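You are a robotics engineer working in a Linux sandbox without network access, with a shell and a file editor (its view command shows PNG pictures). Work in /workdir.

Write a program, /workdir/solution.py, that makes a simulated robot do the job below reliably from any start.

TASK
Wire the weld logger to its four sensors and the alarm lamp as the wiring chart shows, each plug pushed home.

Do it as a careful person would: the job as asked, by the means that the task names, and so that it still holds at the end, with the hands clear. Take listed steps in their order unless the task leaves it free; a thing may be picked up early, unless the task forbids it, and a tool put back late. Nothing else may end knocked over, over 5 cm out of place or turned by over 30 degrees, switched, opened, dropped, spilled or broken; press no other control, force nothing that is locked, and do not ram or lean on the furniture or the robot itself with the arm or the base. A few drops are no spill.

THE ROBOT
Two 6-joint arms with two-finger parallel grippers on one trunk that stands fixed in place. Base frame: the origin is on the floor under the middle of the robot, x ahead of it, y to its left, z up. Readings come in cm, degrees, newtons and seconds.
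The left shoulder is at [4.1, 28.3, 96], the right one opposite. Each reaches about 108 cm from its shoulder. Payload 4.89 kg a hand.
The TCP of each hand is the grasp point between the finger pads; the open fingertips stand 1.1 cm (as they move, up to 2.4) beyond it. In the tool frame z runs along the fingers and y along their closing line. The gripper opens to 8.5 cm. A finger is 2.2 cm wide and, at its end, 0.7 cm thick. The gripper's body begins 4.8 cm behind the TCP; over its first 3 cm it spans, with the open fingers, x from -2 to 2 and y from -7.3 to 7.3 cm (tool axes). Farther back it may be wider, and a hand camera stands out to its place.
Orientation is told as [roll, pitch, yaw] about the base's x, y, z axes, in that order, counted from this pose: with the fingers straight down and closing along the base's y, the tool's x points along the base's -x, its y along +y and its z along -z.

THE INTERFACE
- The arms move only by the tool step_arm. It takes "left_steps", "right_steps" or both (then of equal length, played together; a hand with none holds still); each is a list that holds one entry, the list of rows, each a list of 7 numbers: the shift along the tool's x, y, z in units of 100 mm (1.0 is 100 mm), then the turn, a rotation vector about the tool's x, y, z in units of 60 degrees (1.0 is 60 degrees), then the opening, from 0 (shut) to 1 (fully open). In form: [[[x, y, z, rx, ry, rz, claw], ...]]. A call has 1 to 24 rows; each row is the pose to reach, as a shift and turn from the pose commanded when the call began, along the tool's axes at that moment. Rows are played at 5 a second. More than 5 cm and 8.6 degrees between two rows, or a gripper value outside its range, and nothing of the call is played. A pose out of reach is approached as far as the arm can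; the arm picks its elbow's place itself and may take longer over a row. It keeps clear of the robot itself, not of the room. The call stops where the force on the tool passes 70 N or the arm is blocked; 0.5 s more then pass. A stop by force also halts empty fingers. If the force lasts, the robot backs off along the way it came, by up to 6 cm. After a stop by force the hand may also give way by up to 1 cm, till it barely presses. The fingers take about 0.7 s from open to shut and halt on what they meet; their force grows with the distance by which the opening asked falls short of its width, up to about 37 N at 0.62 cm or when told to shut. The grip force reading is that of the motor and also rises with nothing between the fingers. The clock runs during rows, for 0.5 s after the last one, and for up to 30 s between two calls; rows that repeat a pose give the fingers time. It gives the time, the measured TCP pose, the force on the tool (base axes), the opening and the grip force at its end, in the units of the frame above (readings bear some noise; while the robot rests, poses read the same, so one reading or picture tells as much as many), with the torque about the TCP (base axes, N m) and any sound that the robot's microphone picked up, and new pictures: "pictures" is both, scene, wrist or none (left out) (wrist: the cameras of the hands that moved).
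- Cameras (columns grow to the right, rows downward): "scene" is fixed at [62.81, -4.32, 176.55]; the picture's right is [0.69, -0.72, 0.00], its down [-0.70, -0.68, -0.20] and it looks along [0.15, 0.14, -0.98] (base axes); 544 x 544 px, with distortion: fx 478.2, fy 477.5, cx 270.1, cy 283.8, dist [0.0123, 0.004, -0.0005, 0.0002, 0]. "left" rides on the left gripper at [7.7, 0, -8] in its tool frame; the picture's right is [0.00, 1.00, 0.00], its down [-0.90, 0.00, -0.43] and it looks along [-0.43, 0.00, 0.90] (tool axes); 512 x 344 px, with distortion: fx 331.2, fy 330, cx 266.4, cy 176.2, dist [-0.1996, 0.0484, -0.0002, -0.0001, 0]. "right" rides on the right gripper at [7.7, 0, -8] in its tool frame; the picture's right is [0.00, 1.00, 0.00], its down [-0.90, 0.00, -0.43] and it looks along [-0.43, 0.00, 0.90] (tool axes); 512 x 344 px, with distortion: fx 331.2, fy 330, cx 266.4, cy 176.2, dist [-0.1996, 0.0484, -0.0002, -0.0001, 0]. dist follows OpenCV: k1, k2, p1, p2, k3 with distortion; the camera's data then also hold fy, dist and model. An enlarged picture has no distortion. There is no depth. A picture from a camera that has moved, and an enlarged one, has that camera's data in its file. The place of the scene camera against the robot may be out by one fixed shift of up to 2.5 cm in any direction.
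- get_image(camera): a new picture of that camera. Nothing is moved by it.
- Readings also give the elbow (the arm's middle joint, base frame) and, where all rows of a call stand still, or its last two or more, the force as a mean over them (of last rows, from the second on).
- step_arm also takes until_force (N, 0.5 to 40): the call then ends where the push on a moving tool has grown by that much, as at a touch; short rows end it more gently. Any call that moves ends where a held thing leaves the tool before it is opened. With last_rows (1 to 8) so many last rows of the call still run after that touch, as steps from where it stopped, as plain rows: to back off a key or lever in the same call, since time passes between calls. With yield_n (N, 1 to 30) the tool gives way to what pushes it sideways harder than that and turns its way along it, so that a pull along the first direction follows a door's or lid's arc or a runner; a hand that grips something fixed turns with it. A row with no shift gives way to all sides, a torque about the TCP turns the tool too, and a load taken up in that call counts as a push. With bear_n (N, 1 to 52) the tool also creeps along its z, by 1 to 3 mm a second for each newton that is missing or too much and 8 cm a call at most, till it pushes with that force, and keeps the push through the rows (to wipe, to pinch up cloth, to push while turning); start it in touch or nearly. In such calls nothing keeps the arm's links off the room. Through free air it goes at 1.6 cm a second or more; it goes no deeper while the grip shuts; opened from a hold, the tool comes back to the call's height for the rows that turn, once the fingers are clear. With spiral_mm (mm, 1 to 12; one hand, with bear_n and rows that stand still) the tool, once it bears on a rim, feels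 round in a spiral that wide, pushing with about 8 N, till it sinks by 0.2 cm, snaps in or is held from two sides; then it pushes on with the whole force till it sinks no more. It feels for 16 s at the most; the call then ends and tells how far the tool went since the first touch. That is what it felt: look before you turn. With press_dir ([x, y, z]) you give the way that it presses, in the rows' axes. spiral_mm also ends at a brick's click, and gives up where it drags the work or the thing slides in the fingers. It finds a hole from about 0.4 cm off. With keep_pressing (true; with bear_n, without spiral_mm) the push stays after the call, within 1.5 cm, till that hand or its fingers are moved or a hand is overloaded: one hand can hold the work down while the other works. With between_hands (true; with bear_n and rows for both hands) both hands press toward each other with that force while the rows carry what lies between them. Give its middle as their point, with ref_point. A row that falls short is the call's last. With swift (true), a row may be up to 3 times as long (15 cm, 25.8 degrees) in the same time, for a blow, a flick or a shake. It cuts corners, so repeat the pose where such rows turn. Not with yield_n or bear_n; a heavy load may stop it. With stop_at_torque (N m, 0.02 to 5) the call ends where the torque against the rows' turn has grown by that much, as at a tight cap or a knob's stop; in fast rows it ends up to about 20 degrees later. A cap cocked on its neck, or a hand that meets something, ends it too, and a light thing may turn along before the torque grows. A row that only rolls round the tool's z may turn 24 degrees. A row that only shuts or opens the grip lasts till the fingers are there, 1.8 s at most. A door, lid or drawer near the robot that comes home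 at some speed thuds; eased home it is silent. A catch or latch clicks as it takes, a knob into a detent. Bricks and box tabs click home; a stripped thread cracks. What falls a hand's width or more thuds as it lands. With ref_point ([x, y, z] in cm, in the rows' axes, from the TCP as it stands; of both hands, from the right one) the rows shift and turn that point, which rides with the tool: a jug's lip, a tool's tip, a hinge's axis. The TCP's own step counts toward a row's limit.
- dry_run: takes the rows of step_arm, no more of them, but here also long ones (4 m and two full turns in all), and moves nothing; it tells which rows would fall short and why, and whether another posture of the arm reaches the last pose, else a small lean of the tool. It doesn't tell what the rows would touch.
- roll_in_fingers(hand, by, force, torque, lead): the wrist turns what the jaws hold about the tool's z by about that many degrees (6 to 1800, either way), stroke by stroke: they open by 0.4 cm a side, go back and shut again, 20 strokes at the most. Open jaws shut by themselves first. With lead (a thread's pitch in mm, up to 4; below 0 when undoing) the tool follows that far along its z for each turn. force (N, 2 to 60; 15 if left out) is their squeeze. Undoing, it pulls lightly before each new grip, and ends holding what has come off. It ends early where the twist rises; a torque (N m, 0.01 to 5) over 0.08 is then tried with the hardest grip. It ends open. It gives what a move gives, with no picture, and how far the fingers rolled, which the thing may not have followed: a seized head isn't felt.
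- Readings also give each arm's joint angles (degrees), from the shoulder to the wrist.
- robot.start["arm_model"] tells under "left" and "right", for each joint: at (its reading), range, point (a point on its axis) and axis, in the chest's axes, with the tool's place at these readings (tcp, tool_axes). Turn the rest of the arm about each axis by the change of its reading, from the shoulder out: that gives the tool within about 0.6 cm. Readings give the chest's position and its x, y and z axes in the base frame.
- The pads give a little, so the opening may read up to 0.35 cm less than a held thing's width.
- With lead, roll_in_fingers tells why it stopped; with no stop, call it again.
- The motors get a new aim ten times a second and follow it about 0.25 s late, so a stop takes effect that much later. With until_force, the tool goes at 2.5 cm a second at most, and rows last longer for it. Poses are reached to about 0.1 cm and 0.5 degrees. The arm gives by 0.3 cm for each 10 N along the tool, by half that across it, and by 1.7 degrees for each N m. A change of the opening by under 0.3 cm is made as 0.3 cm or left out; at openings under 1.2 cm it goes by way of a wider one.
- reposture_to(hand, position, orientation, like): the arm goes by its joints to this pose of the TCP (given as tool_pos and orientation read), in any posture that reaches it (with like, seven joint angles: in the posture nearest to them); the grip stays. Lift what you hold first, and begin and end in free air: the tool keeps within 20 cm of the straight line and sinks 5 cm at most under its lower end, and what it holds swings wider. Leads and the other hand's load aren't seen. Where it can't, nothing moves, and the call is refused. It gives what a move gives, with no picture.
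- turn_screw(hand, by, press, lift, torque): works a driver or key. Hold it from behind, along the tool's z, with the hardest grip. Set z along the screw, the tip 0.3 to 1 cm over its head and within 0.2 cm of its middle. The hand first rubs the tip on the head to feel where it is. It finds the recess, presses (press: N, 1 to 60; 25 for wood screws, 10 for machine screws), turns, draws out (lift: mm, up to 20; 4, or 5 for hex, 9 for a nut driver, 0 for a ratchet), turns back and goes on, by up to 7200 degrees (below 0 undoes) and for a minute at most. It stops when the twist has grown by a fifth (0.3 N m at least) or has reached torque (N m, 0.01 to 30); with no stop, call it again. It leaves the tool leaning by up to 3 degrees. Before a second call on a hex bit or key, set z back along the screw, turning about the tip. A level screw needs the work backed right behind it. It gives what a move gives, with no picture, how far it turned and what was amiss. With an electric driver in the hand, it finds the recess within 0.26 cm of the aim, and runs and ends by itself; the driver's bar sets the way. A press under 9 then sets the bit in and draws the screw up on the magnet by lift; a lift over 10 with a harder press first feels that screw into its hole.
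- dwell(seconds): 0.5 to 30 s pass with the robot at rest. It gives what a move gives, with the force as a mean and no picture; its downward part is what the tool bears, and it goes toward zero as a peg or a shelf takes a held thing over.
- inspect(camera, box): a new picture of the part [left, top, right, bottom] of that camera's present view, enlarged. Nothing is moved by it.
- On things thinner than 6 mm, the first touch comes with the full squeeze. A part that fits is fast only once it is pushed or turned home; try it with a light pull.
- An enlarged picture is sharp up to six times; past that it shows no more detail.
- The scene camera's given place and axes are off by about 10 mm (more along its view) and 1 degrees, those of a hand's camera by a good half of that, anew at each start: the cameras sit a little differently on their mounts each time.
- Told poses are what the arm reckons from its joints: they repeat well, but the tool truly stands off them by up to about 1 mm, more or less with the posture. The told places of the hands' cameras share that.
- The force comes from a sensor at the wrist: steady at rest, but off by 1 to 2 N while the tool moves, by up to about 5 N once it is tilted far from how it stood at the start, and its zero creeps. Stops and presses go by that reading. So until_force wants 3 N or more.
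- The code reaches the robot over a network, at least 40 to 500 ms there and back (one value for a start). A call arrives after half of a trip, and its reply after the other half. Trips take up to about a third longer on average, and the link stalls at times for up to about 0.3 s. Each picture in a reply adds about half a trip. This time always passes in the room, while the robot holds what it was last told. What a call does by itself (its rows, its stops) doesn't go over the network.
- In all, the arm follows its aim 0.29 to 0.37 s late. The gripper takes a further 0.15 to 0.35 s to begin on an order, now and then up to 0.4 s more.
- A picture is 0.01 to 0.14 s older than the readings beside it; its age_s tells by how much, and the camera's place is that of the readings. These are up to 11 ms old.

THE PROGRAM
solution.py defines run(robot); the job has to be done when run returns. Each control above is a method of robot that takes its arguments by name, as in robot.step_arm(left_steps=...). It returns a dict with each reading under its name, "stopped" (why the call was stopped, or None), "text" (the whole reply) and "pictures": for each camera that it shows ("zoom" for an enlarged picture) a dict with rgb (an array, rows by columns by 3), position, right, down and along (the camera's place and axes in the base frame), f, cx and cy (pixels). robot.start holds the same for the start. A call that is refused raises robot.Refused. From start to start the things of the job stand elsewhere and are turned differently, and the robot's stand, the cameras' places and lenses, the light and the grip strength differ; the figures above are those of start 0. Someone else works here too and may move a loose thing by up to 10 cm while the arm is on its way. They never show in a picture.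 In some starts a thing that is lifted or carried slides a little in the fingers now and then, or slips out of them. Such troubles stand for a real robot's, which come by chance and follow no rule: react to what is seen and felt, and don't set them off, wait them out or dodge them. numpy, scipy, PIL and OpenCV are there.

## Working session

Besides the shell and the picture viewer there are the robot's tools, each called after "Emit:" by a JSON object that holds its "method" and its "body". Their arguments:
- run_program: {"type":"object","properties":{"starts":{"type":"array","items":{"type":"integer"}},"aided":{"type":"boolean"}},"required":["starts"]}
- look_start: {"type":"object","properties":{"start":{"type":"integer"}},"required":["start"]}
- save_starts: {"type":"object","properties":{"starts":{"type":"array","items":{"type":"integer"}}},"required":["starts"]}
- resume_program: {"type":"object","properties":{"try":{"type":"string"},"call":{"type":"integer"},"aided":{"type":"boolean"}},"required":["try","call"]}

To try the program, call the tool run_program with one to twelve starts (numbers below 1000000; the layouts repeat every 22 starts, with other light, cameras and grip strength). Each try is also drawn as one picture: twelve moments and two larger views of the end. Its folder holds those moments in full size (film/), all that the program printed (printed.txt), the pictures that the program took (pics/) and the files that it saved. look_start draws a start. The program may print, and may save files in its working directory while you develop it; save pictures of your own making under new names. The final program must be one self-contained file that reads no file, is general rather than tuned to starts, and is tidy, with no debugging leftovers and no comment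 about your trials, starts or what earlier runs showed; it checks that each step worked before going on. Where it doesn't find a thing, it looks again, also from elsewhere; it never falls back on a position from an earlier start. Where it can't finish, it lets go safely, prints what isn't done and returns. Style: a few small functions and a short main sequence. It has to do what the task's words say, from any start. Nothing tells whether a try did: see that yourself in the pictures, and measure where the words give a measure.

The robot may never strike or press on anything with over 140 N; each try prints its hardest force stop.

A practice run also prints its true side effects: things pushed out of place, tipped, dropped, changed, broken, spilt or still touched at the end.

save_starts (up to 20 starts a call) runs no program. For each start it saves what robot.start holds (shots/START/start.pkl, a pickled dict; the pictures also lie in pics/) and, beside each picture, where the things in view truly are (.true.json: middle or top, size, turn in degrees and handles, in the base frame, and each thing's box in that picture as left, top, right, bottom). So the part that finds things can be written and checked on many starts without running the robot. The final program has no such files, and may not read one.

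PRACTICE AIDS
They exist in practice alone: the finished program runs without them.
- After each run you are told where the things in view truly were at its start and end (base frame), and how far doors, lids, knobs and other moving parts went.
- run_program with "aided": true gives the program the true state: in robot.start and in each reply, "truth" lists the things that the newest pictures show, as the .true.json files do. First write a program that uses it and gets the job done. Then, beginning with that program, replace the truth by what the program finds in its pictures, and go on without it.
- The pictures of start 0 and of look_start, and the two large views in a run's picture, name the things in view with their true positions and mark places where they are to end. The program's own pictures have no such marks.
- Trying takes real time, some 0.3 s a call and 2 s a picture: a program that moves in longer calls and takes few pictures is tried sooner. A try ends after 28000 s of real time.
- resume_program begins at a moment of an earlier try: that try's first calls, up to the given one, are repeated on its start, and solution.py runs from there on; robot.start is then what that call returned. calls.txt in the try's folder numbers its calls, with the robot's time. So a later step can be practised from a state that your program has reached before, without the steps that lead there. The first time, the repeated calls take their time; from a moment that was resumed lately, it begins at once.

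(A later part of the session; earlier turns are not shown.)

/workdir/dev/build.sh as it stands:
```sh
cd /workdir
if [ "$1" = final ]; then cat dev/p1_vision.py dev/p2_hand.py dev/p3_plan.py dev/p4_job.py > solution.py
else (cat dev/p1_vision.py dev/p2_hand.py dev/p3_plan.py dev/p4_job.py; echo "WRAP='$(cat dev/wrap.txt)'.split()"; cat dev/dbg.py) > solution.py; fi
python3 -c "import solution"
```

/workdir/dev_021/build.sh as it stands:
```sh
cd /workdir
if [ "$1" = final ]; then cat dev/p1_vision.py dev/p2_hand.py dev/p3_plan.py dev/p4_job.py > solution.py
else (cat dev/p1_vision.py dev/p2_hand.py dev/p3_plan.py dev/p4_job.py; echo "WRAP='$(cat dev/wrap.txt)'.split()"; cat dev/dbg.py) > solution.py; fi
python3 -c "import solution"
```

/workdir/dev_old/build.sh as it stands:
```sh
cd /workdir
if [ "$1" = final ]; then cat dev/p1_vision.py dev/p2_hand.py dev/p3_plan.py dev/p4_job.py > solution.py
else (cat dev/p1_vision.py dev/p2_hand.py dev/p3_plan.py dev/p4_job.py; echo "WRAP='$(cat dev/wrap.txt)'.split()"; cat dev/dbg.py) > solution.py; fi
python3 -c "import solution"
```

```bash
cd /workdir; sh dev/build.sh; ls runs | tail -5; cat dev/sum.py; cat dev/t_force.py
```

```text
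021_start72
021_start99
022_start44
023_start44
024_start43
import sys,re
args=[a for a in sys.argv[1:] if a[0]!='-']; full='-f' in sys.argv
for run in args:
    print('=====',run)
    L=open(f'/workdir/runs/{run}/log.txt').read().splitlines(); out=[]; seats=[]; last=''
    for i,l in enumerate(L):
        n=re.match(r'\s*\[(\d+)',l); n=n[1] if n else ''
        if 'survey:' in l:
            ps=re.findall(r'(\w)\(([-\d.]+),([-\d.]+),[\d.]+,([-\d]+),([\d.]+)\)',l)
            if full: out.append(f'\n[{n}] '+' '.join(f'{c}{float(x):.0f},{float(y):.0f}'+(f'?{s[1:]}' if float(s)<.3 else '') for c,x,y,a,s in ps))
            continue
        m=re.search(r'(choose|look_at_plug|look_at_lead): Hold\((\w+) (\w) (\w+) \[\s*(\S+)\s+([^\s\]]+)\s*\] sc(\S+) ang\[\s*(\S+)\s+(\S+)\s+([^\s\]]+)\s*\] w(\S+) s(\S+) z\S+ -> (.*) c(\S+)\)',l)
        if m:
            t=f"{m[2]} {m[3]} {m[4][0]}{float(m[5]):.0f},{float(m[6]):.0f}"+(f" ln{m[10]}" if m[2]=='side' and float(m[10]) else '')+(f" s{m[12]}" if m[2]=='side' and abs(float(m[12])+.7)>.3 else '')+(f" >{m[13][:4]}" if m[13]!='None' else '')+f" c{m[14]}"+(f" sc{m[7]}" if float(m[7])<.6 else '')
            if m[1]=='choose': last=t
            if m[1]!='choose' or m[2]=='fish': out.append(f'\n{n} {t}')
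            continue
        if re.search(r'look_at_(plug|lead): None',l): out.append(f'\n{n} {last} NOTSEEN'); continue
        m=re.search(r'outline tip \[\s*(\S+)\s+(\S+)\s+([^\s\]]+)\s*\] rise (\S+) sc (\S+)',l)
        if m:
            if float(m[3])==0 and float(m[4])==0: seats.append(f'{float(m[1]):.2f}/{float(m[2]):.2f}/{m[5][1:]}')
            elif abs(float(m[3]))>.25 or abs(float(m[4]))>4 or float(m[5])<.55: out.append(f' fit({float(m[1]):.1f},{float(m[3]):.1f},r{float(m[4]):.0f},{m[5][1:]})')
            continue
        if 'look_at_seats' in l: out.append(f'\n{n} SEATS '+' '.join(seats)+' OUT:'+l.split(':')[1]); seats=[]; continue
        if 'stop=' in l:
            fn=l.split()[1]; 
            if 'heard' in l and 'snap' not in l: out.append(f' [{n} {fn} '+re.search(r"heard: ([^']*)",l)[1]+']')
            if 'snap' in l: out.append(' snap'+('' if fn in('plug_in','press_again') else f'[{n} {fn}]'))
            elif 'left the tool' in l: out.append(f' [{n} {fn} LOST]')
            elif 'stop= ' not in l and fn not in ('take','lay_down','is_fast'): out.append(f' [{n} {fn} '+('F' if 'force on' in l else l.split('stop=')[1][:40])+']')
            continue
        if 'take: None' in l: out.append(' MISS'+re.sub(r' z .*','',L[i+1]).replace('   width ','')); continue
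        if 'free_spot' in l: out.append(' to'+re.sub(r'\s+',' ',l.split(':')[1])[:-5]); continue
        if 'is_fast' in l: out.append(' fast:'+l.split(': ')[1][0]); continue
        if 'plug_in: False' in l: out.append(' NOTIN'); continue
        if 'press_again:' in l: out.append(' pressed')
    print(''.join(out))
import sys,glob,pickle,re,numpy as np,collections
kinds=collections.Counter()
for f in sorted(sum((glob.glob(f'/workdir/runs/{p}*/rec.pkl') for p in sys.argv[1:]),[])):
    d=pickle.load(open(f,'rb')); run=f.split('/')[3]; out=[]
    for e in d['rec']:
        r=e['r']
        if 'left_force' not in r or e['call']!='step_arm': continue
        F=max(np.linalg.norm(r['left_force']),np.linalg.norm(r['right_force']))
        gap=np.linalg.norm(np.subtract(r['left_tool_pos'],r['right_tool_pos']))
        if F>11 or gap<22: out.append(f"{e['n']}{e['fn']} F{F:.0f} gap{gap:.0f}")
        for l in r['text'].splitlines():
            if not re.match(r'(t|left_\w+|right_\w+|left_joint angles|right_joint angles|chest \w+):',l):
                kinds[(e['fn'] if 'changed by' not in l else '',re.sub(r'-?\d+\.?\d*|left|right','#',l)[:150])]+=1
    if out: print(run,'; '.join(out))
for k,v in kinds.most_common(): print(v,k)
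```

Emit:
{"method": "run_program", "body": {"starts": [100,101,102,103,104,105,106,107,108,109,110,111]}}

```text
start 100: the program ran to its end; ended at 940 s after 409 calls; force stops 0; side effects: none; picture: runs/025_start100/film.png
truly, at the start (base frame, cm): red lead middle [62.2, 18.8, 74.3]; red plug middle [62.0, 2.2, 74.7], turned 21.0 degrees; red plug middle [66.0, 2.6, 74.7], turned 24.0 degrees; blue lead middle [65.5, 31.3, 74.3]; blue plug middle [69.1, 15.1, 74.7], turned 23.0 degrees; blue plug middle [72.8, 16.4, 74.7], turned 92.0 degrees; green lead middle [80.6, 23.2, 74.3]; green plug middle [79.5, 7.1, 74.7], turned 5.0 degrees; green plug middle [83.5, 6.6, 74.7], turned 1.0 degrees; yellow lead middle [67.7, -29.3, 74.3]; yellow plug middle [66.3, -12.8, 74.7], turned 8.0 degrees; yellow plug middle [70.3, -12.9, 74.7], turned 62.0 degrees; white lead middle [81.1, -27.7, 74.3]; white plug middle [75.7, -12.0, 74.7], turned 47.0 degrees; white plug middle [79.6, -11.2, 74.7], turned 28.0 degrees
truly, at the end (base frame, cm): red lead middle [65.4, 29.9, 74.9]; red plug middle [84.2, 32.0, 77.6], turned -127.0 degrees; red plug middle [66.0, 11.2, 74.8], turned -171.0 degrees; blue lead middle [68.3, 29.8, 74.7]; blue plug middle [69.7, 13.3, 74.8], turned 147.0 degrees; blue plug middle [84.2, 22.5, 77.5], turned -135.0 degrees; green lead middle [78.7, 22.6, 74.4]; green plug middle [79.9, 7.0, 74.8], turned 85.0 degrees; green plug middle [73.8, 6.6, 74.7], turned -31.0 degrees; yellow lead middle [67.8, -12.1, 74.3]; yellow plug middle [76.3, 2.8, 74.8], turned 102.0 degrees; yellow plug middle [81.5, -2.7, 74.8], turned 10.0 degrees; white lead middle [81.2, -27.5, 74.3]; white plug middle [78.0, -11.3,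 74.7], turned -179.0 degrees; white plug middle [79.8, -11.1, 74.7], turned -170.0 degrees
Not done: no plug is seen to be home in GAS FLOW
Not done: no plug is seen to be home in A
Not done: no plug is seen to be home in B
Not done: no plug is seen to be home in C
Not done: no plug is seen to be home in D
Not done: no plug is seen to be home in E
Not done: no plug is seen to be home in WIRE SPEED
Not done: no plug is seen to be home in ALARM
home 2 calls 409

start 101: the program ran to its end; ended at 703 s after 291 calls; force stops 0; side effects: none; picture: runs/025_start101/film.png
truly, at the start (base frame, cm): red lead middle [63.3, 18.9, 74.4]; red plug middle [70.1, 4.2, 74.7], turned -163.0 degrees; red plug middle [73.5, 6.3, 74.7], turned -155.0 degrees; blue lead middle [65.0, 30.1, 74.3]; blue plug middle [64.5, 13.5, 74.7], turned 25.0 degrees; blue plug middle [68.5, 13.9, 74.7], turned 156.0 degrees; green lead middle [83.3, 33.2, 74.3]; green plug middle [78.5, 18.3, 74.7], turned -17.0 degrees; green plug middle [82.0, 16.4, 74.7], turned -18.0 degrees; yellow lead middle [73.6, -7.8, 74.3]; yellow plug middle [78.8, 7.2, 74.7], turned -7.0 degrees; yellow plug middle [82.7, 6.3, 74.7], turned 9.0 degrees; white lead middle [78.6, -23.6, 74.3]; white plug middle [76.7, -7.1, 74.7], turned 151.0 degrees; white plug middle [80.7, -7.1, 74.7], turned 20.0 degrees
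truly, at the end (base frame, cm): red lead middle [69.9, 21.4, 75.8]; red plug middle [84.2, 4.5, 77.6], turned 129.0 degrees; red plug middle [84.1, 37.0, 77.7], turned -50.0 degrees; blue lead middle [72.0, 11.5, 75.7]; blue plug middle [84.2, 27.5, 77.6], turned 91.0 degrees; blue plug middle [84.2, -3.5, 77.6], turned 91.0 degrees; green lead middle [70.5, 18.7, 75.3]; green plug middle [84.2, 18.0, 77.6], turned 101.0 degrees; green plug middle [84.2, 8.5, 77.6], turned -98.0 degrees; yellow lead middle [68.5, -9.6, 75.3]; yellow plug middle [84.2, -7.5, 77.6], turned 27.0 degrees; yellow plug middle [84.2, -17.0, 77.6], turned 88.0 degrees; white lead middle [71.0, -13.0, 75.6]; white plug middle [84.2, -26.5, 77.6], turned -72.0 degrees; white plug middle [84.2, 0.5, 77.6], turned -88.0 degrees
home 10 calls 291

start 102: the program ran to its end; ended at 607 s after 251 calls; force stops 0; side effects: none; picture: runs/025_start102/film.png
truly, at the start (base frame, cm): red lead middle [63.4, 20.2, 74.3]; red plug middle [61.2, 3.8, 74.7], turned 133.0 degrees; red plug middle [67.6, 3.9, 74.7], turned -168.0 degrees; blue lead middle [65.3, 10.3, 74.4]; blue plug middle [65.8, -6.3, 74.7], turned -170.0 degrees; blue plug middle [69.8, -5.7, 74.7], turned -175.0 degrees; green lead middle [79.1, 26.9, 74.3]; green plug middle [77.4, 10.4, 74.7], turned 40.0 degrees; green plug middle [81.4, 10.4, 74.7], turned 16.0 degrees; yellow lead middle [61.6, -31.0, 74.3]; yellow plug middle [65.2, -14.8, 74.7], turned -18.0 degrees; yellow plug middle [68.9, -16.2, 74.7], turned -18.0 degrees; white lead middle [79.5, -42.8, 74.3]; white plug middle [79.6, -26.2, 74.7], turned 28.0 degrees; white plug middle [83.5, -26.7, 74.7], turned 9.0 degrees
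truly, at the end (base frame, cm): red lead middle [72.4, 10.7, 75.6]; red plug middle [84.2, 27.0, 77.6], turned -93.0 degrees; red plug middle [84.2, -5.5, 77.6], turned 101.0 degrees; blue lead middle [71.8, 2.0, 75.6]; blue plug middle [84.2, 17.5, 77.6], turned 109.0 degrees; blue plug middle [84.2, -13.5, 77.6], turned 108.0 degrees; green lead middle [68.0, 3.6, 75.3]; green plug middle [84.2, -1.5, 77.6], turned 95.0 degrees; green plug middle [84.2, 8.0, 77.6], turned 92.0 degrees; yellow lead middle [68.8, -22.1, 75.3]; yellow plug middle [84.2, -17.5, 77.6], turned -85.0 degrees; yellow plug middle [84.2, -27.0, 77.6], turned 77.0 degrees; white lead middle [71.0, -23.5, 75.5]; white plug middle [84.2, -36.5, 77.6], turned -32.0 degrees; white plug middle [84.2, -9.5, 77.6], turned -87.0 degrees
home 10 calls 251

start 103: the program ran to its end; ended at 621 s after 248 calls; force stops 0; side effects: none; picture: runs/025_start103/film.png
truly, at the start (base frame, cm): red lead middle [78.6, 5.4, 74.4]; red plug middle [74.4, -10.5, 74.7], turned 32.0 degrees; red plug middle [78.3, -10.7, 74.7], turned 152.0 degrees; blue lead middle [67.1, 13.1, 74.3]; blue plug middle [67.2, -3.5, 74.7], turned 20.0 degrees; blue plug middle [71.2, -3.0, 74.7], turned 44.0 degrees; green lead middle [81.4, 12.5, 74.4]; green plug middle [79.9, -2.6, 74.7], turned 35.0 degrees; green plug middle [83.6, -4.1, 74.7], turned -9.0 degrees; yellow lead middle [70.2, -32.6, 74.3]; yellow plug middle [63.3, -17.5, 74.7], turned 28.0 degrees; yellow plug middle [67.1, -16.3, 74.7], turned 82.0 degrees; white lead middle [78.7, -37.7, 74.3]; white plug middle [74.1, -21.7, 74.7], turned 44.0 degrees; white plug middle [78.0, -21.1, 74.7], turned 25.0 degrees
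truly, at the end (base frame, cm): red lead middle [70.4, 7.5, 75.3]; red plug middle [84.2, -10.5, 77.6], turned 92.0 degrees; red plug middle [84.2, 22.0, 77.6], turned 92.0 degrees; blue lead middle [69.9, -3.0, 75.6]; blue plug middle [84.2, -18.5, 77.6], turned -93.0 degrees; blue plug middle [84.2, 12.5, 77.6], turned 101.0 degrees; green lead middle [70.7, 1.9, 75.4]; green plug middle [84.2, -6.5, 77.6], turned 132.0 degrees; green plug middle [84.2, 3.0, 77.7], turned 72.0 degrees; yellow lead middle [70.3, -32.1, 75.4]; yellow plug middle [84.2, -32.0, 77.6], turned 45.0 degrees; yellow plug middle [84.2, -22.5, 77.6], turned -73.0 degrees; white lead middle [76.3, -32.4, 75.4]; white plug middle [84.2, -14.5, 77.6], turned -90.0 degrees; white plug middle [84.2, -41.5, 77.6], turned 99.0 degrees
home 10 calls 248

start 104: the program ran to its end; ended at 764 s after 287 calls; force stops 0; side effects: none; picture: runs/025_start104/film.png
truly, at the start (base frame, cm): red lead middle [67.5, 12.2, 74.4]; red plug middle [72.1, -4.4, 74.7], turned 26.0 degrees; red plug middle [75.3, -1.7, 74.7], turned 19.0 degrees; blue lead middle [63.6, 18.8, 74.3]; blue plug middle [66.5, 2.6, 74.7], turned 134.0 degrees; blue plug middle [70.3, 3.5, 74.7], turned -162.0 degrees; green lead middle [81.9, 20.3, 74.3]; green plug middle [78.4, 4.7, 74.7], turned -7.0 degrees; green plug middle [82.2, 3.5, 74.7], turned -10.0 degrees; yellow lead middle [55.3, -26.4, 69.4]; yellow plug middle [61.9, -12.9, 74.8], turned -33.0 degrees; yellow plug middle [64.7, -16.0, 74.8], turned -40.0 degrees; white lead middle [81.2, -27.2, 74.3]; white plug middle [76.8, -11.1, 74.7], turned 43.0 degrees; white plug middle [80.8, -10.6, 74.7], turned 24.0 degrees
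truly, at the end (base frame, cm): red lead middle [73.0, 10.8, 75.7]; red plug middle [84.2, 27.0, 77.6], turned -91.0 degrees; red plug middle [84.2, -5.5, 77.6], turned -88.0 degrees; blue lead middle [71.7, 2.2, 75.7]; blue plug middle [84.2, 17.5, 77.6], turned -91.0 degrees; blue plug middle [84.2, -13.5, 77.6], turned -95.0 degrees; green lead middle [69.9, 7.4, 75.3]; green plug middle [84.2, -1.5, 77.6], turned -88.0 degrees; green plug middle [84.2, 8.0, 77.6], turned 90.0 degrees; yellow lead middle [69.4, -25.3, 75.5]; yellow plug middle [84.2, -27.0, 77.6], turned -90.0 degrees; yellow plug middle [84.2, -17.5, 77.6], turned -89.0 degrees; white lead middle [78.2, -24.1, 75.5]; white plug middle [84.2, -9.5, 77.6], turned -92.0 degrees; white plug middle [84.2, -36.5, 77.6], turned 90.0 degrees
home 10 calls 287

start 105: the program ran to its end; ended at 548 s after 210 calls; force stops 0; side effects: none; picture: runs/025_start105/film.png
truly, at the start (base frame, cm): red lead middle [65.1, 39.2, 74.4]; red plug middle [61.3, 22.9, 74.8], turned 172.0 degrees; red plug middle [65.3, 22.7, 74.7], turned 175.0 degrees; blue lead middle [66.1, 27.8, 74.3]; blue plug middle [62.7, 11.4, 74.7], turned 36.0 degrees; blue plug middle [66.7, 11.3, 74.7], turned 107.0 degrees; green lead middle [73.9, 31.4, 74.3]; green plug middle [75.8, 14.9, 74.7], turned 156.0 degrees; green plug middle [79.6, 15.8, 74.7], turned 142.0 degrees; yellow lead middle [68.0, -25.5, 74.3]; yellow plug middle [65.4, -9.1, 74.7], turned 14.0 degrees; yellow plug middle [69.4, -9.0, 74.7], turned 66.0 degrees; white lead middle [72.5, -10.0, 74.3]; white plug middle [72.5, 6.8, 74.7], turned -2.0 degrees; white plug middle [76.2, 5.2, 74.7], turned -16.0 degrees
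truly, at the end (base frame, cm): red lead middle [72.3, 25.8, 75.5]; red plug middle [84.2, 42.0, 77.6], turned -112.0 degrees; red plug middle [84.2, 9.5, 77.6], turned 90.0 degrees; blue lead middle [71.8, 17.0, 75.7]; blue plug middle [84.2, 32.5, 77.6], turned -123.0 degrees; blue plug middle [84.2, 1.5, 77.6], turned -100.0 degrees; green lead middle [68.2, 20.2, 75.3]; green plug middle [84.2, 13.5, 77.6], turned -108.0 degrees; green plug middle [84.2, 23.0, 77.6], turned -103.0 degrees; yellow lead middle [68.6, -8.1, 75.4]; yellow plug middle [84.2, -12.0, 77.6], turned -85.0 degrees; yellow plug middle [84.2, -2.5, 77.6], turned -58.0 degrees; white lead middle [69.4, -9.3, 75.6]; white plug middle [84.2, 5.5, 77.6], turned -79.0 degrees; white plug middle [84.2, -21.5, 77.6], turned 45.0 degrees
home 10 calls 210

start 106: the program ran to its end; ended at 665 s after 268 calls; force stops 0; side effects: none; picture: runs/025_start106/film.png
truly, at the start (base frame, cm): red lead middle [67.7, 14.9, 74.3]; red plug middle [68.6, -1.9, 74.7], turned 162.0 degrees; red plug middle [72.4, -0.6, 74.7], turned -167.0 degrees; blue lead middle [71.1, 23.1, 74.3]; blue plug middle [69.4, 6.6, 74.7], turned 16.0 degrees; blue plug middle [73.3, 6.7, 74.7], turned 43.0 degrees; green lead middle [80.5, 22.4, 74.3]; green plug middle [77.5, 6.1, 74.7], turned 36.0 degrees; green plug middle [81.4, 5.8, 74.7], turned 12.0 degrees; yellow lead middle [63.0, -29.9, 74.3]; yellow plug middle [62.9, -13.3, 74.7], turned 3.0 degrees; yellow plug middle [66.9, -13.8, 74.7], turned 58.0 degrees; white lead middle [80.7, -36.2, 74.3]; white plug middle [80.8, -19.6, 74.7], turned 28.0 degrees; white plug middle [84.7, -20.1, 74.7], turned 9.0 degrees
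truly, at the end (base frame, cm): red lead middle [70.2, 16.2, 75.5]; red plug middle [84.2, -0.5, 77.6], turned -92.0 degrees; red plug middle [84.2, 32.0, 77.6], turned -112.0 degrees; blue lead middle [69.9, 6.8, 75.6]; blue plug middle [84.2, -8.5, 77.6], turned -178.0 degrees; blue plug middle [84.2, 22.5, 77.6], turned 102.0 degrees; green lead middle [68.1, 9.1, 75.2]; green plug middle [84.2, 3.5, 77.6], turned -99.0 degrees; green plug middle [84.2, 13.0, 77.6], turned 90.0 degrees; yellow lead middle [68.6, -17.6, 75.3]; yellow plug middle [84.2, -22.0, 77.6], turned -82.0 degrees; yellow plug middle [84.2, -12.5, 77.6], turned -88.0 degrees; white lead middle [71.9, -17.4, 76.0]; white plug middle [84.2, -31.5, 77.6], turned 86.0 degrees; white plug middle [84.2, -4.5, 77.6], turned -88.0 degrees
home 10 calls 268

start 107: the program ran to its end; ended at 682 s after 281 calls; force stops 0; side effects: none; picture: runs/025_start107/film.png
truly, at the start (base frame, cm): red lead middle [80.8, 17.0, 74.3]; red plug middle [74.8, 1.5, 74.7], turned 96.0 degrees; red plug middle [78.7, 0.5, 74.7], turned 96.0 degrees; blue lead middle [68.8, 16.9, 74.3]; blue plug middle [66.6, 0.4, 74.7], turned 13.0 degrees; blue plug middle [70.6, 0.4, 74.7], turned 37.0 degrees; green lead middle [80.6, 32.6, 74.4]; green plug middle [79.9, 16.6, 74.7], turned 38.0 degrees; green plug middle [83.9, 16.0, 74.7], turned 8.0 degrees; yellow lead middle [58.2, -32.3, 73.0]; yellow plug middle [64.2, -17.1, 74.7], turned -33.0 degrees; yellow plug middle [67.7, -19.2, 74.7], turned -32.0 degrees; white lead middle [81.8, -36.7, 74.3]; white plug middle [79.5, -21.0, 74.7], turned 43.0 degrees; white plug middle [83.3, -19.9, 74.7], turned 24.0 degrees
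truly, at the end (base frame, cm): red lead middle [77.5, 18.0, 75.5]; red plug middle [84.2, -0.5, 77.6], turned -86.0 degrees; red plug middle [84.2, 32.0, 77.6], turned -107.0 degrees; blue lead middle [71.7, 7.0, 75.9]; blue plug middle [84.2, 22.5, 77.6], turned -91.0 degrees; blue plug middle [84.2, -8.5, 77.6], turned 104.0 degrees; green lead middle [68.9, 10.4, 75.3]; green plug middle [84.2, 13.0, 77.6], turned 90.0 degrees; green plug middle [84.2, 3.5, 77.6], turned 94.0 degrees; yellow lead middle [68.0, -18.0, 75.7]; yellow plug middle [84.2, -12.5, 77.6], turned -90.0 degrees; yellow plug middle [84.2, -22.0, 77.4], turned -71.0 degrees; white lead middle [71.0, -18.2, 75.7]; white plug middle [84.2, -31.5, 77.6], turned 88.0 degrees; white plug middle [84.2, -4.5, 77.6], turned -82.0 degrees
home 10 calls 281

start 108: the program ran to its end; ended at 645 s after 225 calls; force stops 0; side effects: none; picture: runs/025_start108/film.png
truly, at the start (base frame, cm): red lead middle [60.9, 16.0, 74.2]; red plug middle [65.1, -0.1, 74.7], turned -160.0 degrees; red plug middle [68.8, 1.4, 74.7], turned -160.0 degrees; blue lead middle [69.4, 26.3, 74.3]; blue plug middle [68.0, 9.8, 74.7], turned 26.0 degrees; blue plug middle [72.0, 9.9, 74.7], turned 39.0 degrees; green lead middle [82.9, 26.4, 74.3]; green plug middle [80.8, 11.6, 74.7], turned -13.0 degrees; green plug middle [81.7, 9.9, 74.7], turned 110.0 degrees; yellow lead middle [68.3, -29.5, 74.3]; yellow plug middle [66.2, -13.1, 74.7], turned 10.0 degrees; yellow plug middle [70.2, -13.0, 74.7], turned 65.0 degrees; white lead middle [77.9, -24.4, 74.3]; white plug middle [76.8, -7.8, 74.7], turned 32.0 degrees; white plug middle [80.8, -8.0, 74.7], turned 13.0 degrees
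truly, at the end (base frame, cm): red lead middle [73.2, 14.1, 75.9]; red plug middle [84.2, 32.0, 77.6], turned -90.0 degrees; red plug middle [84.2, -0.5, 77.6], turned 90.0 degrees; blue lead middle [71.7, 10.7, 75.8]; blue plug middle [84.2, -8.5, 77.6], turned 92.0 degrees; blue plug middle [84.2, 22.5, 77.6], turned 96.0 degrees; green lead middle [70.7, 13.2, 75.2]; green plug middle [84.2, 13.0, 77.6], turned 92.0 degrees; green plug middle [84.2, 3.5, 77.5], turned 97.0 degrees; yellow lead middle [68.3, -19.9, 75.4]; yellow plug middle [84.2, -12.5, 77.6], turned -88.0 degrees; yellow plug middle [84.2, -22.0, 77.6], turned 83.0 degrees; white lead middle [69.4, -17.8, 75.4]; white plug middle [84.2, -4.5, 77.6], turned -76.0 degrees; white plug middle [84.2, -31.5, 77.6], turned 89.0 degrees
home 10 calls 225

start 109: the program ran to its end; ended at 1009 s after 399 calls; force stops 0; side effects: none; picture: runs/025_start109/film.png
truly, at the start (base frame, cm): red lead middle [60.4, 14.5, 74.0]; red plug middle [66.4, -1.0, 74.7], turned -152.0 degrees; red plug middle [69.9, 0.9, 74.7], turned -152.0 degrees; blue lead middle [75.3, 30.0, 74.3]; blue plug middle [69.1, 14.6, 74.7], turned -2.0 degrees; blue plug middle [73.0, 13.5, 74.7], turned 22.0 degrees; green lead middle [81.6, 15.6, 74.3]; green plug middle [77.3, 0.2, 74.7], turned 8.0 degrees; green plug middle [81.1, -1.0, 74.7], turned -13.0 degrees; yellow lead middle [67.5, -33.6, 74.3]; yellow plug middle [63.7, -17.5, 74.7], turned 16.0 degrees; yellow plug middle [67.7, -17.0, 74.7], turned 71.0 degrees; white lead middle [80.8, -36.2, 74.3]; white plug middle [79.9, -20.3, 74.7], turned 34.0 degrees; white plug middle [83.8, -19.6, 74.7], turned 17.0 degrees
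truly, at the end (base frame, cm): red lead middle [77.3, 18.2, 76.4]; red plug middle [84.2, 32.0, 77.6], turned -91.0 degrees; red plug middle [84.2, -0.5, 77.6], turned 90.0 degrees; blue lead middle [72.6, 7.4, 79.4]; blue plug middle [84.2, 22.5, 77.6], turned 94.0 degrees; blue plug middle [84.2, -8.5, 77.6], turned -91.0 degrees; green lead middle [71.7, 10.7, 77.2]; green plug middle [84.2, 3.5, 77.5], turned 161.0 degrees; green plug middle [84.2, 13.0, 77.6], turned 93.0 degrees; yellow lead middle [68.9, -19.9, 75.6]; yellow plug middle [84.2, -22.0, 77.6], turned -69.0 degrees; yellow plug middle [84.2, -12.5, 77.6], turned 93.0 degrees; white lead middle [70.9, -18.1, 75.9]; white plug middle [84.2, -31.5, 77.6], turned -78.0 degrees; white plug middle [84.2, -4.5, 77.6], turned -87.0 degrees
home 10 calls 399

start 110: the program ran to its end; ended at 801 s after 344 calls; force stops 0; side effects: none; picture: runs/025_start110/film.png
truly, at the start (base frame, cm): red lead middle [69.3, 17.2, 74.3]; red plug middle [68.7, 0.6, 74.7], turned 17.0 degrees; red plug middle [72.6, 1.0, 74.7], turned 18.0 degrees; blue lead middle [73.8, 30.1, 74.4]; blue plug middle [69.0, 14.4, 74.7], turned 164.0 degrees; blue plug middle [73.6, 13.2, 74.8], turned -151.0 degrees; green lead middle [76.8, 19.2, 74.4]; green plug middle [78.6, 2.6, 74.7], turned -172.0 degrees; green plug middle [82.4, 3.6, 74.7], turned -169.0 degrees; yellow lead middle [66.8, -25.2, 74.3]; yellow plug middle [66.3, -8.6, 74.7], turned 5.0 degrees; yellow plug middle [70.3, -9.0, 74.7], turned 59.0 degrees; white lead middle [81.6, -33.9, 74.3]; white plug middle [78.9, -17.5, 74.7], turned 37.0 degrees; white plug middle [82.9, -17.4, 74.7], turned 18.0 degrees
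truly, at the end (base frame, cm): red lead middle [73.4, 14.8, 76.0]; red plug middle [84.2, 32.0, 77.6], turned 136.0 degrees; red plug middle [84.2, -0.5, 77.6], turned 90.0 degrees; blue lead middle [71.3, 10.9, 75.7]; blue plug middle [84.2, -8.5, 77.5], turned -100.0 degrees; blue plug middle [84.2, 22.5, 77.6], turned 91.0 degrees; green lead middle [71.9, 14.4, 75.6]; green plug middle [84.2, 13.0, 77.6], turned 97.0 degrees; green plug middle [84.2, 3.5, 77.7], turned -58.0 degrees; yellow lead middle [72.2, -10.3, 75.5]; yellow plug middle [84.2, -22.0, 77.6], turned 115.0 degrees; yellow plug middle [84.2, -12.5, 77.6], turned -67.0 degrees; white lead middle [71.1, -18.1, 75.4]; white plug middle [84.2, -31.5, 77.6], turned -76.0 degrees; white plug middle [84.2, -4.5, 77.6], turned -86.0 degrees
home 10 calls 344

start 111: the program ran to its end; ended at 648 s after 266 calls; force stops 0; side effects: none; picture: runs/025_start111/film.png
truly, at the start (base frame, cm): red lead middle [72.9, 20.2, 74.3]; red plug middle [68.5, 4.1, 74.7], turned 95.0 degrees; red plug middle [72.5, 3.6, 74.7], turned 117.0 degrees; blue lead middle [73.6, 33.7, 74.4]; blue plug middle [68.4, 17.9, 74.7], turned 125.0 degrees; blue plug middle [72.3, 17.1, 74.7], turned 164.0 degrees; green lead middle [82.9, 28.3, 74.3]; green plug middle [78.8, 13.2, 74.7], turned -12.0 degrees; green plug middle [82.4, 11.5, 74.7], turned -14.0 degrees; yellow lead middle [64.9, -23.1, 74.3]; yellow plug middle [65.7, -6.5, 74.7], turned 0.0 degrees; yellow plug middle [69.7, -7.2, 74.7], turned 55.0 degrees; white lead middle [74.7, -29.2, 74.3]; white plug middle [78.8, -13.2, 74.7], turned 14.0 degrees; white plug middle [82.5, -14.6, 74.7], turned -6.0 degrees
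truly, at the end (base frame, cm): red lead middle [70.7, 20.5, 75.5]; red plug middle [84.2, 4.5, 77.6], turned 100.0 degrees; red plug middle [84.2, 37.0, 77.6], turned -100.0 degrees; blue lead middle [69.9, 12.0, 75.6]; blue plug middle [84.2, -3.5, 77.6], turned -92.0 degrees; blue plug middle [84.2, 27.5, 77.6], turned -91.0 degrees; green lead middle [68.2, 11.1, 75.3]; green plug middle [84.2, 8.5, 77.6], turned 92.0 degrees; green plug middle [84.2, 18.0, 77.6], turned 95.0 degrees; yellow lead middle [68.5, -11.7, 75.3]; yellow plug middle [84.2, -17.0, 77.6], turned -62.0 degrees; yellow plug middle [84.2, -7.5, 77.6], turned 11.0 degrees; white lead middle [71.0, -13.4, 75.7]; white plug middle [84.2, -26.5, 77.6], turned 33.0 degrees; white plug middle [84.2, 0.5, 77.6], turned -15.0 degrees
home 10 calls 266
```

```bash
cd /workdir; python3 dev/sum.py 025_start100 -f | cut -c1-170 | head -120
```

```text
===== 025_start100

[26] g83,7 g79,7 r62,2 r66,3 b73,16 b69,15 w71,-6 w75,-7 y66,-5 y62,-4
29 side r y62,-4 >WIRE c0.0 sc0.52 NOTSEEN
[33] g83,7 g79,7 r62,2 r66,3 b69,15 b73,17 w71,-6 w75,-7 y66,-5 y62,-4
36 side r y66,-5 >WIRE c0.0 sc0.55 NOTSEEN
[40] g79,7 g83,7 r62,2 r66,3 b73,17 b69,15 w71,-6 w75,-7 y66,-5 y62,-3
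43 side r y62,-3 s-1.2 >WIRE c2.1 sc0.53 NOTSEEN
[47] g79,7 g83,7 r62,2 r66,3 b69,15 b73,17 w71,-6 w75,-7 y66,-5 y62,-4
50 side r y66,-5 s-1.2 >WIRE c2.1 sc0.56 NOTSEEN
[54] g83,7 g79,7 r62,2 r66,3 b73,16 b69,15 w71,-6 w75,-7 y62,-4 y66,-5
57 side r y62,-4 s-0.1 >WIRE c4.2 sc0.56 NOTSEEN
[61] g83,7 g79,7 r62,2 r66,3 b73,16 b69,15 w71,-6 w75,-7 y66,-5 y62,-4
64 side r y66,-5 s-0.1 >WIRE c4.2 sc0.56 NOTSEEN
[68] g83,7 g79,7 r62,2 r66,3 b73,16 b69,15 w75,-7 w71,-6 y66,-5 y62,-4
71 side l r62,2 >CURR c0.0 fit(0.1,0.3,r4,.78) snap
[84] g83,7 g79,7 r66,12 b69,15 b73,16 w71,-6 w75,-7 y66,-5 y62,-4
87 lead2 l y62,-4 c6.3 sc0.54 NOTSEEN
[91] g79,7 g83,7 r66,11 b69,15 b73,17 w71,-6 w75,-7 y66,-5 y62,-3
94 lead8 l y66,-5 c13.3 sc0.55 MISS[2.0, 0.95, 1.96, 1.96]
[104] g83,7 g79,7 r66,12 b69,15 b73,16 w71,-6 w75,-7 y62,-4 y66,-5
107 side r y62,-4 s-1.8 >WIRE c7.6 sc0.56 NOTSEEN
[111] g83,7 g79,7 r66,11 b69,15 b73,17 w71,-6 w75,-7 y66,-5 y62,-4
114 side r y66,-5 s-1.8 >WIRE c7.6 sc0.54 NOTSEEN
[118] g83,7 g79,7 r66,11 b69,15 b73,16 w71,-6 w75,-7 y66,-5 y62,-3
121 lead3 l y62,-3 c9.4 sc0.54 NOTSEEN
[125] g83,7 g79,7 r66,12 b69,15 b73,16 w71,-6 w75,-7 y66,-5 y62,-4
128 lead1 l y66,-5 c15.6 sc0.57 MISS[1.96, 0.0, 2.0, 2.0]
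[138] g83,7 g79,7 r66,12 b69,15 b73,17 w71,-6 w75,-7 y66,-5 y62,-4
141 lead4 l y62,-4 c11.6 sc0.54 NOTSEEN
[145] g83,7 g79,7 r66,12 b69,15 b73,16 w71,-6 w75,-7 y66,-5 y62,-4
147 side l b73,16 >VOLT c0.0 fit(-0.1,0.3,r1,.75) snap
[160] g79,7 g83,7 r66,11 b70,13 w75,-7 w71,-6 y66,-5 y62,-4
163 side r y66,-5 ln-7. >WIRE c11.0 sc0.55 NOTSEEN
[167] g83,7 g79,7 r66,11 b70,14 w71,-6 w75,-7 y62,-4 y66,-5
170 side r y62,-4 ln7. s0.2 >WIRE c12.2 sc0.56 NOTSEEN
[174] g83,7 g79,7 r66,11 b70,14 w71,-6 w75,-7 y62,-4 y66,-5
176 end l g83,7 c3.2 to [-8.13 -0.22
[187] g76,6 g79,7 r66,11 b70,14 w71,-6 w75,-7 y66,-5 y62,-4
190 lead2 l y66,-5 c12.3 sc0.57 NOTSEEN
[194] g76,6 g79,7 r66,11 b70,13 w71,-6 w75,-7 y66,-5 y62,-4
197 side r y62,-4 ln-13. >WIRE c14.7 sc0.54 NOTSEEN
[201] g79,7 g76,6 r66,11 b70,14 w71,-6 w75,-7 y66,-5 y62,-4
204 lead8 l y66,-5 c22.9 sc0.56 to [12.27 22.93
[215] g80,7 g74,7 r66,11 b70,13 w75,-7 w74,-7 y78,10 y77,1
218 side r y77,1 >WIRE c0.0 sc0.42 NOTSEEN
[222] g80,7 g74,7 r66,11 b70,14 w75,-7 w74,-6 y78,10 y78,-4
225 side r y78,-4 s-0.1 >WIRE c3.6 sc0.45 NOTSEEN
[229] g80,7 g74,7 r66,11 b70,14 w74,-7 w75,-7 y78,10 y78,-4
231 lead7 l y78,10 c4.1 sc0.48 to [-10.38 -7.22
[243] g74,7 g80,7 r66,11 b70,13 w75,-7 w74,-7 y67,3 y81,-3
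246 side r y67,3 >WIRE c0.0 sc0.51 NOTSEEN
[250] g74,7 g80,7 r66,11 b70,14 w74,-7 w75,-7 y67,3 y81,-3
253 side r y81,-3 s-1.8 >WIRE c1.7 sc0.42 NOTSEEN
[257] g80,7 g74,7 r66,11 b70,14 w74,-6 w75,-7 y67,3 y81,-3
260 side r y67,3 s-1.2 >WIRE c2.1 sc0.50 NOTSEEN
[264] g74,7 g80,7 r66,11 b70,14 w74,-6 w75,-7 y67,3 y81,-3
267 side r y81,-3 s-1.2 >WIRE c3.5 sc0.41 NOTSEEN
[271] g74,7 g80,7 r66,11 b70,14 w75,-7 w74,-7 y67,3 y81,-3
274 side r y67,3 s-0.1 >WIRE c4.2 sc0.51 NOTSEEN
[278] g74,7 g80,7 r66,11 b70,14 w75,-7 w74,-6 y67,3 y81,-3
281 side r y81,-3 >WIRE c5.7 sc0.43 NOTSEEN
[285] g74,7 g80,7 r66,11 b70,13 w74,-6 w75,-7 y67,3 y81,-3
288 side r y67,3 s-1.8 >WIRE c6.6 sc0.50 NOTSEEN
[292] g74,7 g80,7 r66,11 b70,14 w75,-7 w74,-7 y67,3 y81,-3
295 side r y81,-3 s-0.1 >WIRE c7.3 sc0.42 NOTSEEN
[299] g74,7 g80,7 r66,11 b70,14 w73,-7 w75,-7 y67,3 y81,-3
302 side r y67,3 ln-13. >WIRE c9.7 sc0.50 NOTSEEN
[306] g74,7 g80,7 r66,11 b70,13 w75,-7 w74,-6 y67,3 y81,-3
309 side r y67,3 ln7. s0.2 >WIRE c11.2 sc0.49 NOTSEEN
[313] g74,7 g80,7 r66,11 b70,14 w75,-7 w74,-7 y67,3 y81,-3
316 side r y81,-3 s-1.8 >WIRE c12.0 sc0.43 NOTSEEN
[320] g74,7 g80,7 r66,11 b70,14 w75,-7 w74,-7 y67,3 y81,-3
322 lead2 l y67,3 c9.2 sc0.49 to [ 4.04 -1.59
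[334] g74,7 g80,7 r66,11 b70,13 w75,-7 w74,-6 y71,2 y81,-3
337 side r y71,2 >WIRE c0.0 sc0.47 NOTSEEN
[341] g74,7 g80,7 r66,11 b70,14 w75,-7 w74,-7 y71,2 y81,-3
344 side r y71,2 s-1.2 >WIRE c2.1 sc0.48 NOTSEEN
[348] g74,7 g80,7 r66,11 b70,14 w75,-7 w74,-7 y71,2 y81,-3
351 side r y71,2 s-0.1 >WIRE c4.2 sc0.46 NOTSEEN
[355] g74,7 g80,7 r66,11 b70,14 w74,-7 w75,-7 y71,2 y81,-3
358 lead2 l y71,2 c6.1 sc0.47 to [4.81 1.21
[370] g80,7 g74,7 r66,11 b70,13 w74,-6 w75,-7 y76,3 y81,-2
373 side r y76,3 >WIRE c0.1 sc0.51 NOTSEEN
[377] g80,7 g74,7 r66,11 b70,14 w74,-7 w75,-7 y76,3 y81,-2
380 side r y76,3 s-1.2 >WIRE c2.2 sc0.49 NOTSEEN
[384] g80,7 g74,7 r66,11 b70,14 w74,-7 w75,-7 y76,3 y81,-2
387 side r y76,3 s-0.1 >WIRE c4.2 sc0.49 NOTSEEN
[391] g80,7 g74,7 r66,11 b70,14 w74,-7 w75,-7 y76,3 y81,-2
394 side r y76,3 s-1.8 >WIRE c6.6 sc0.49 NOTSEEN
[398] g74,7 g80,7 r66,11 b70,14 w75,-7 w74,-7 y76,3 y81,-2
401 side r y81,-2 s-1.8 >WIRE c12.1 sc0.42 NOTSEEN
408 SEATS 0.23/-0.02/.59 0.17/0.02/.58 OUT: 
```

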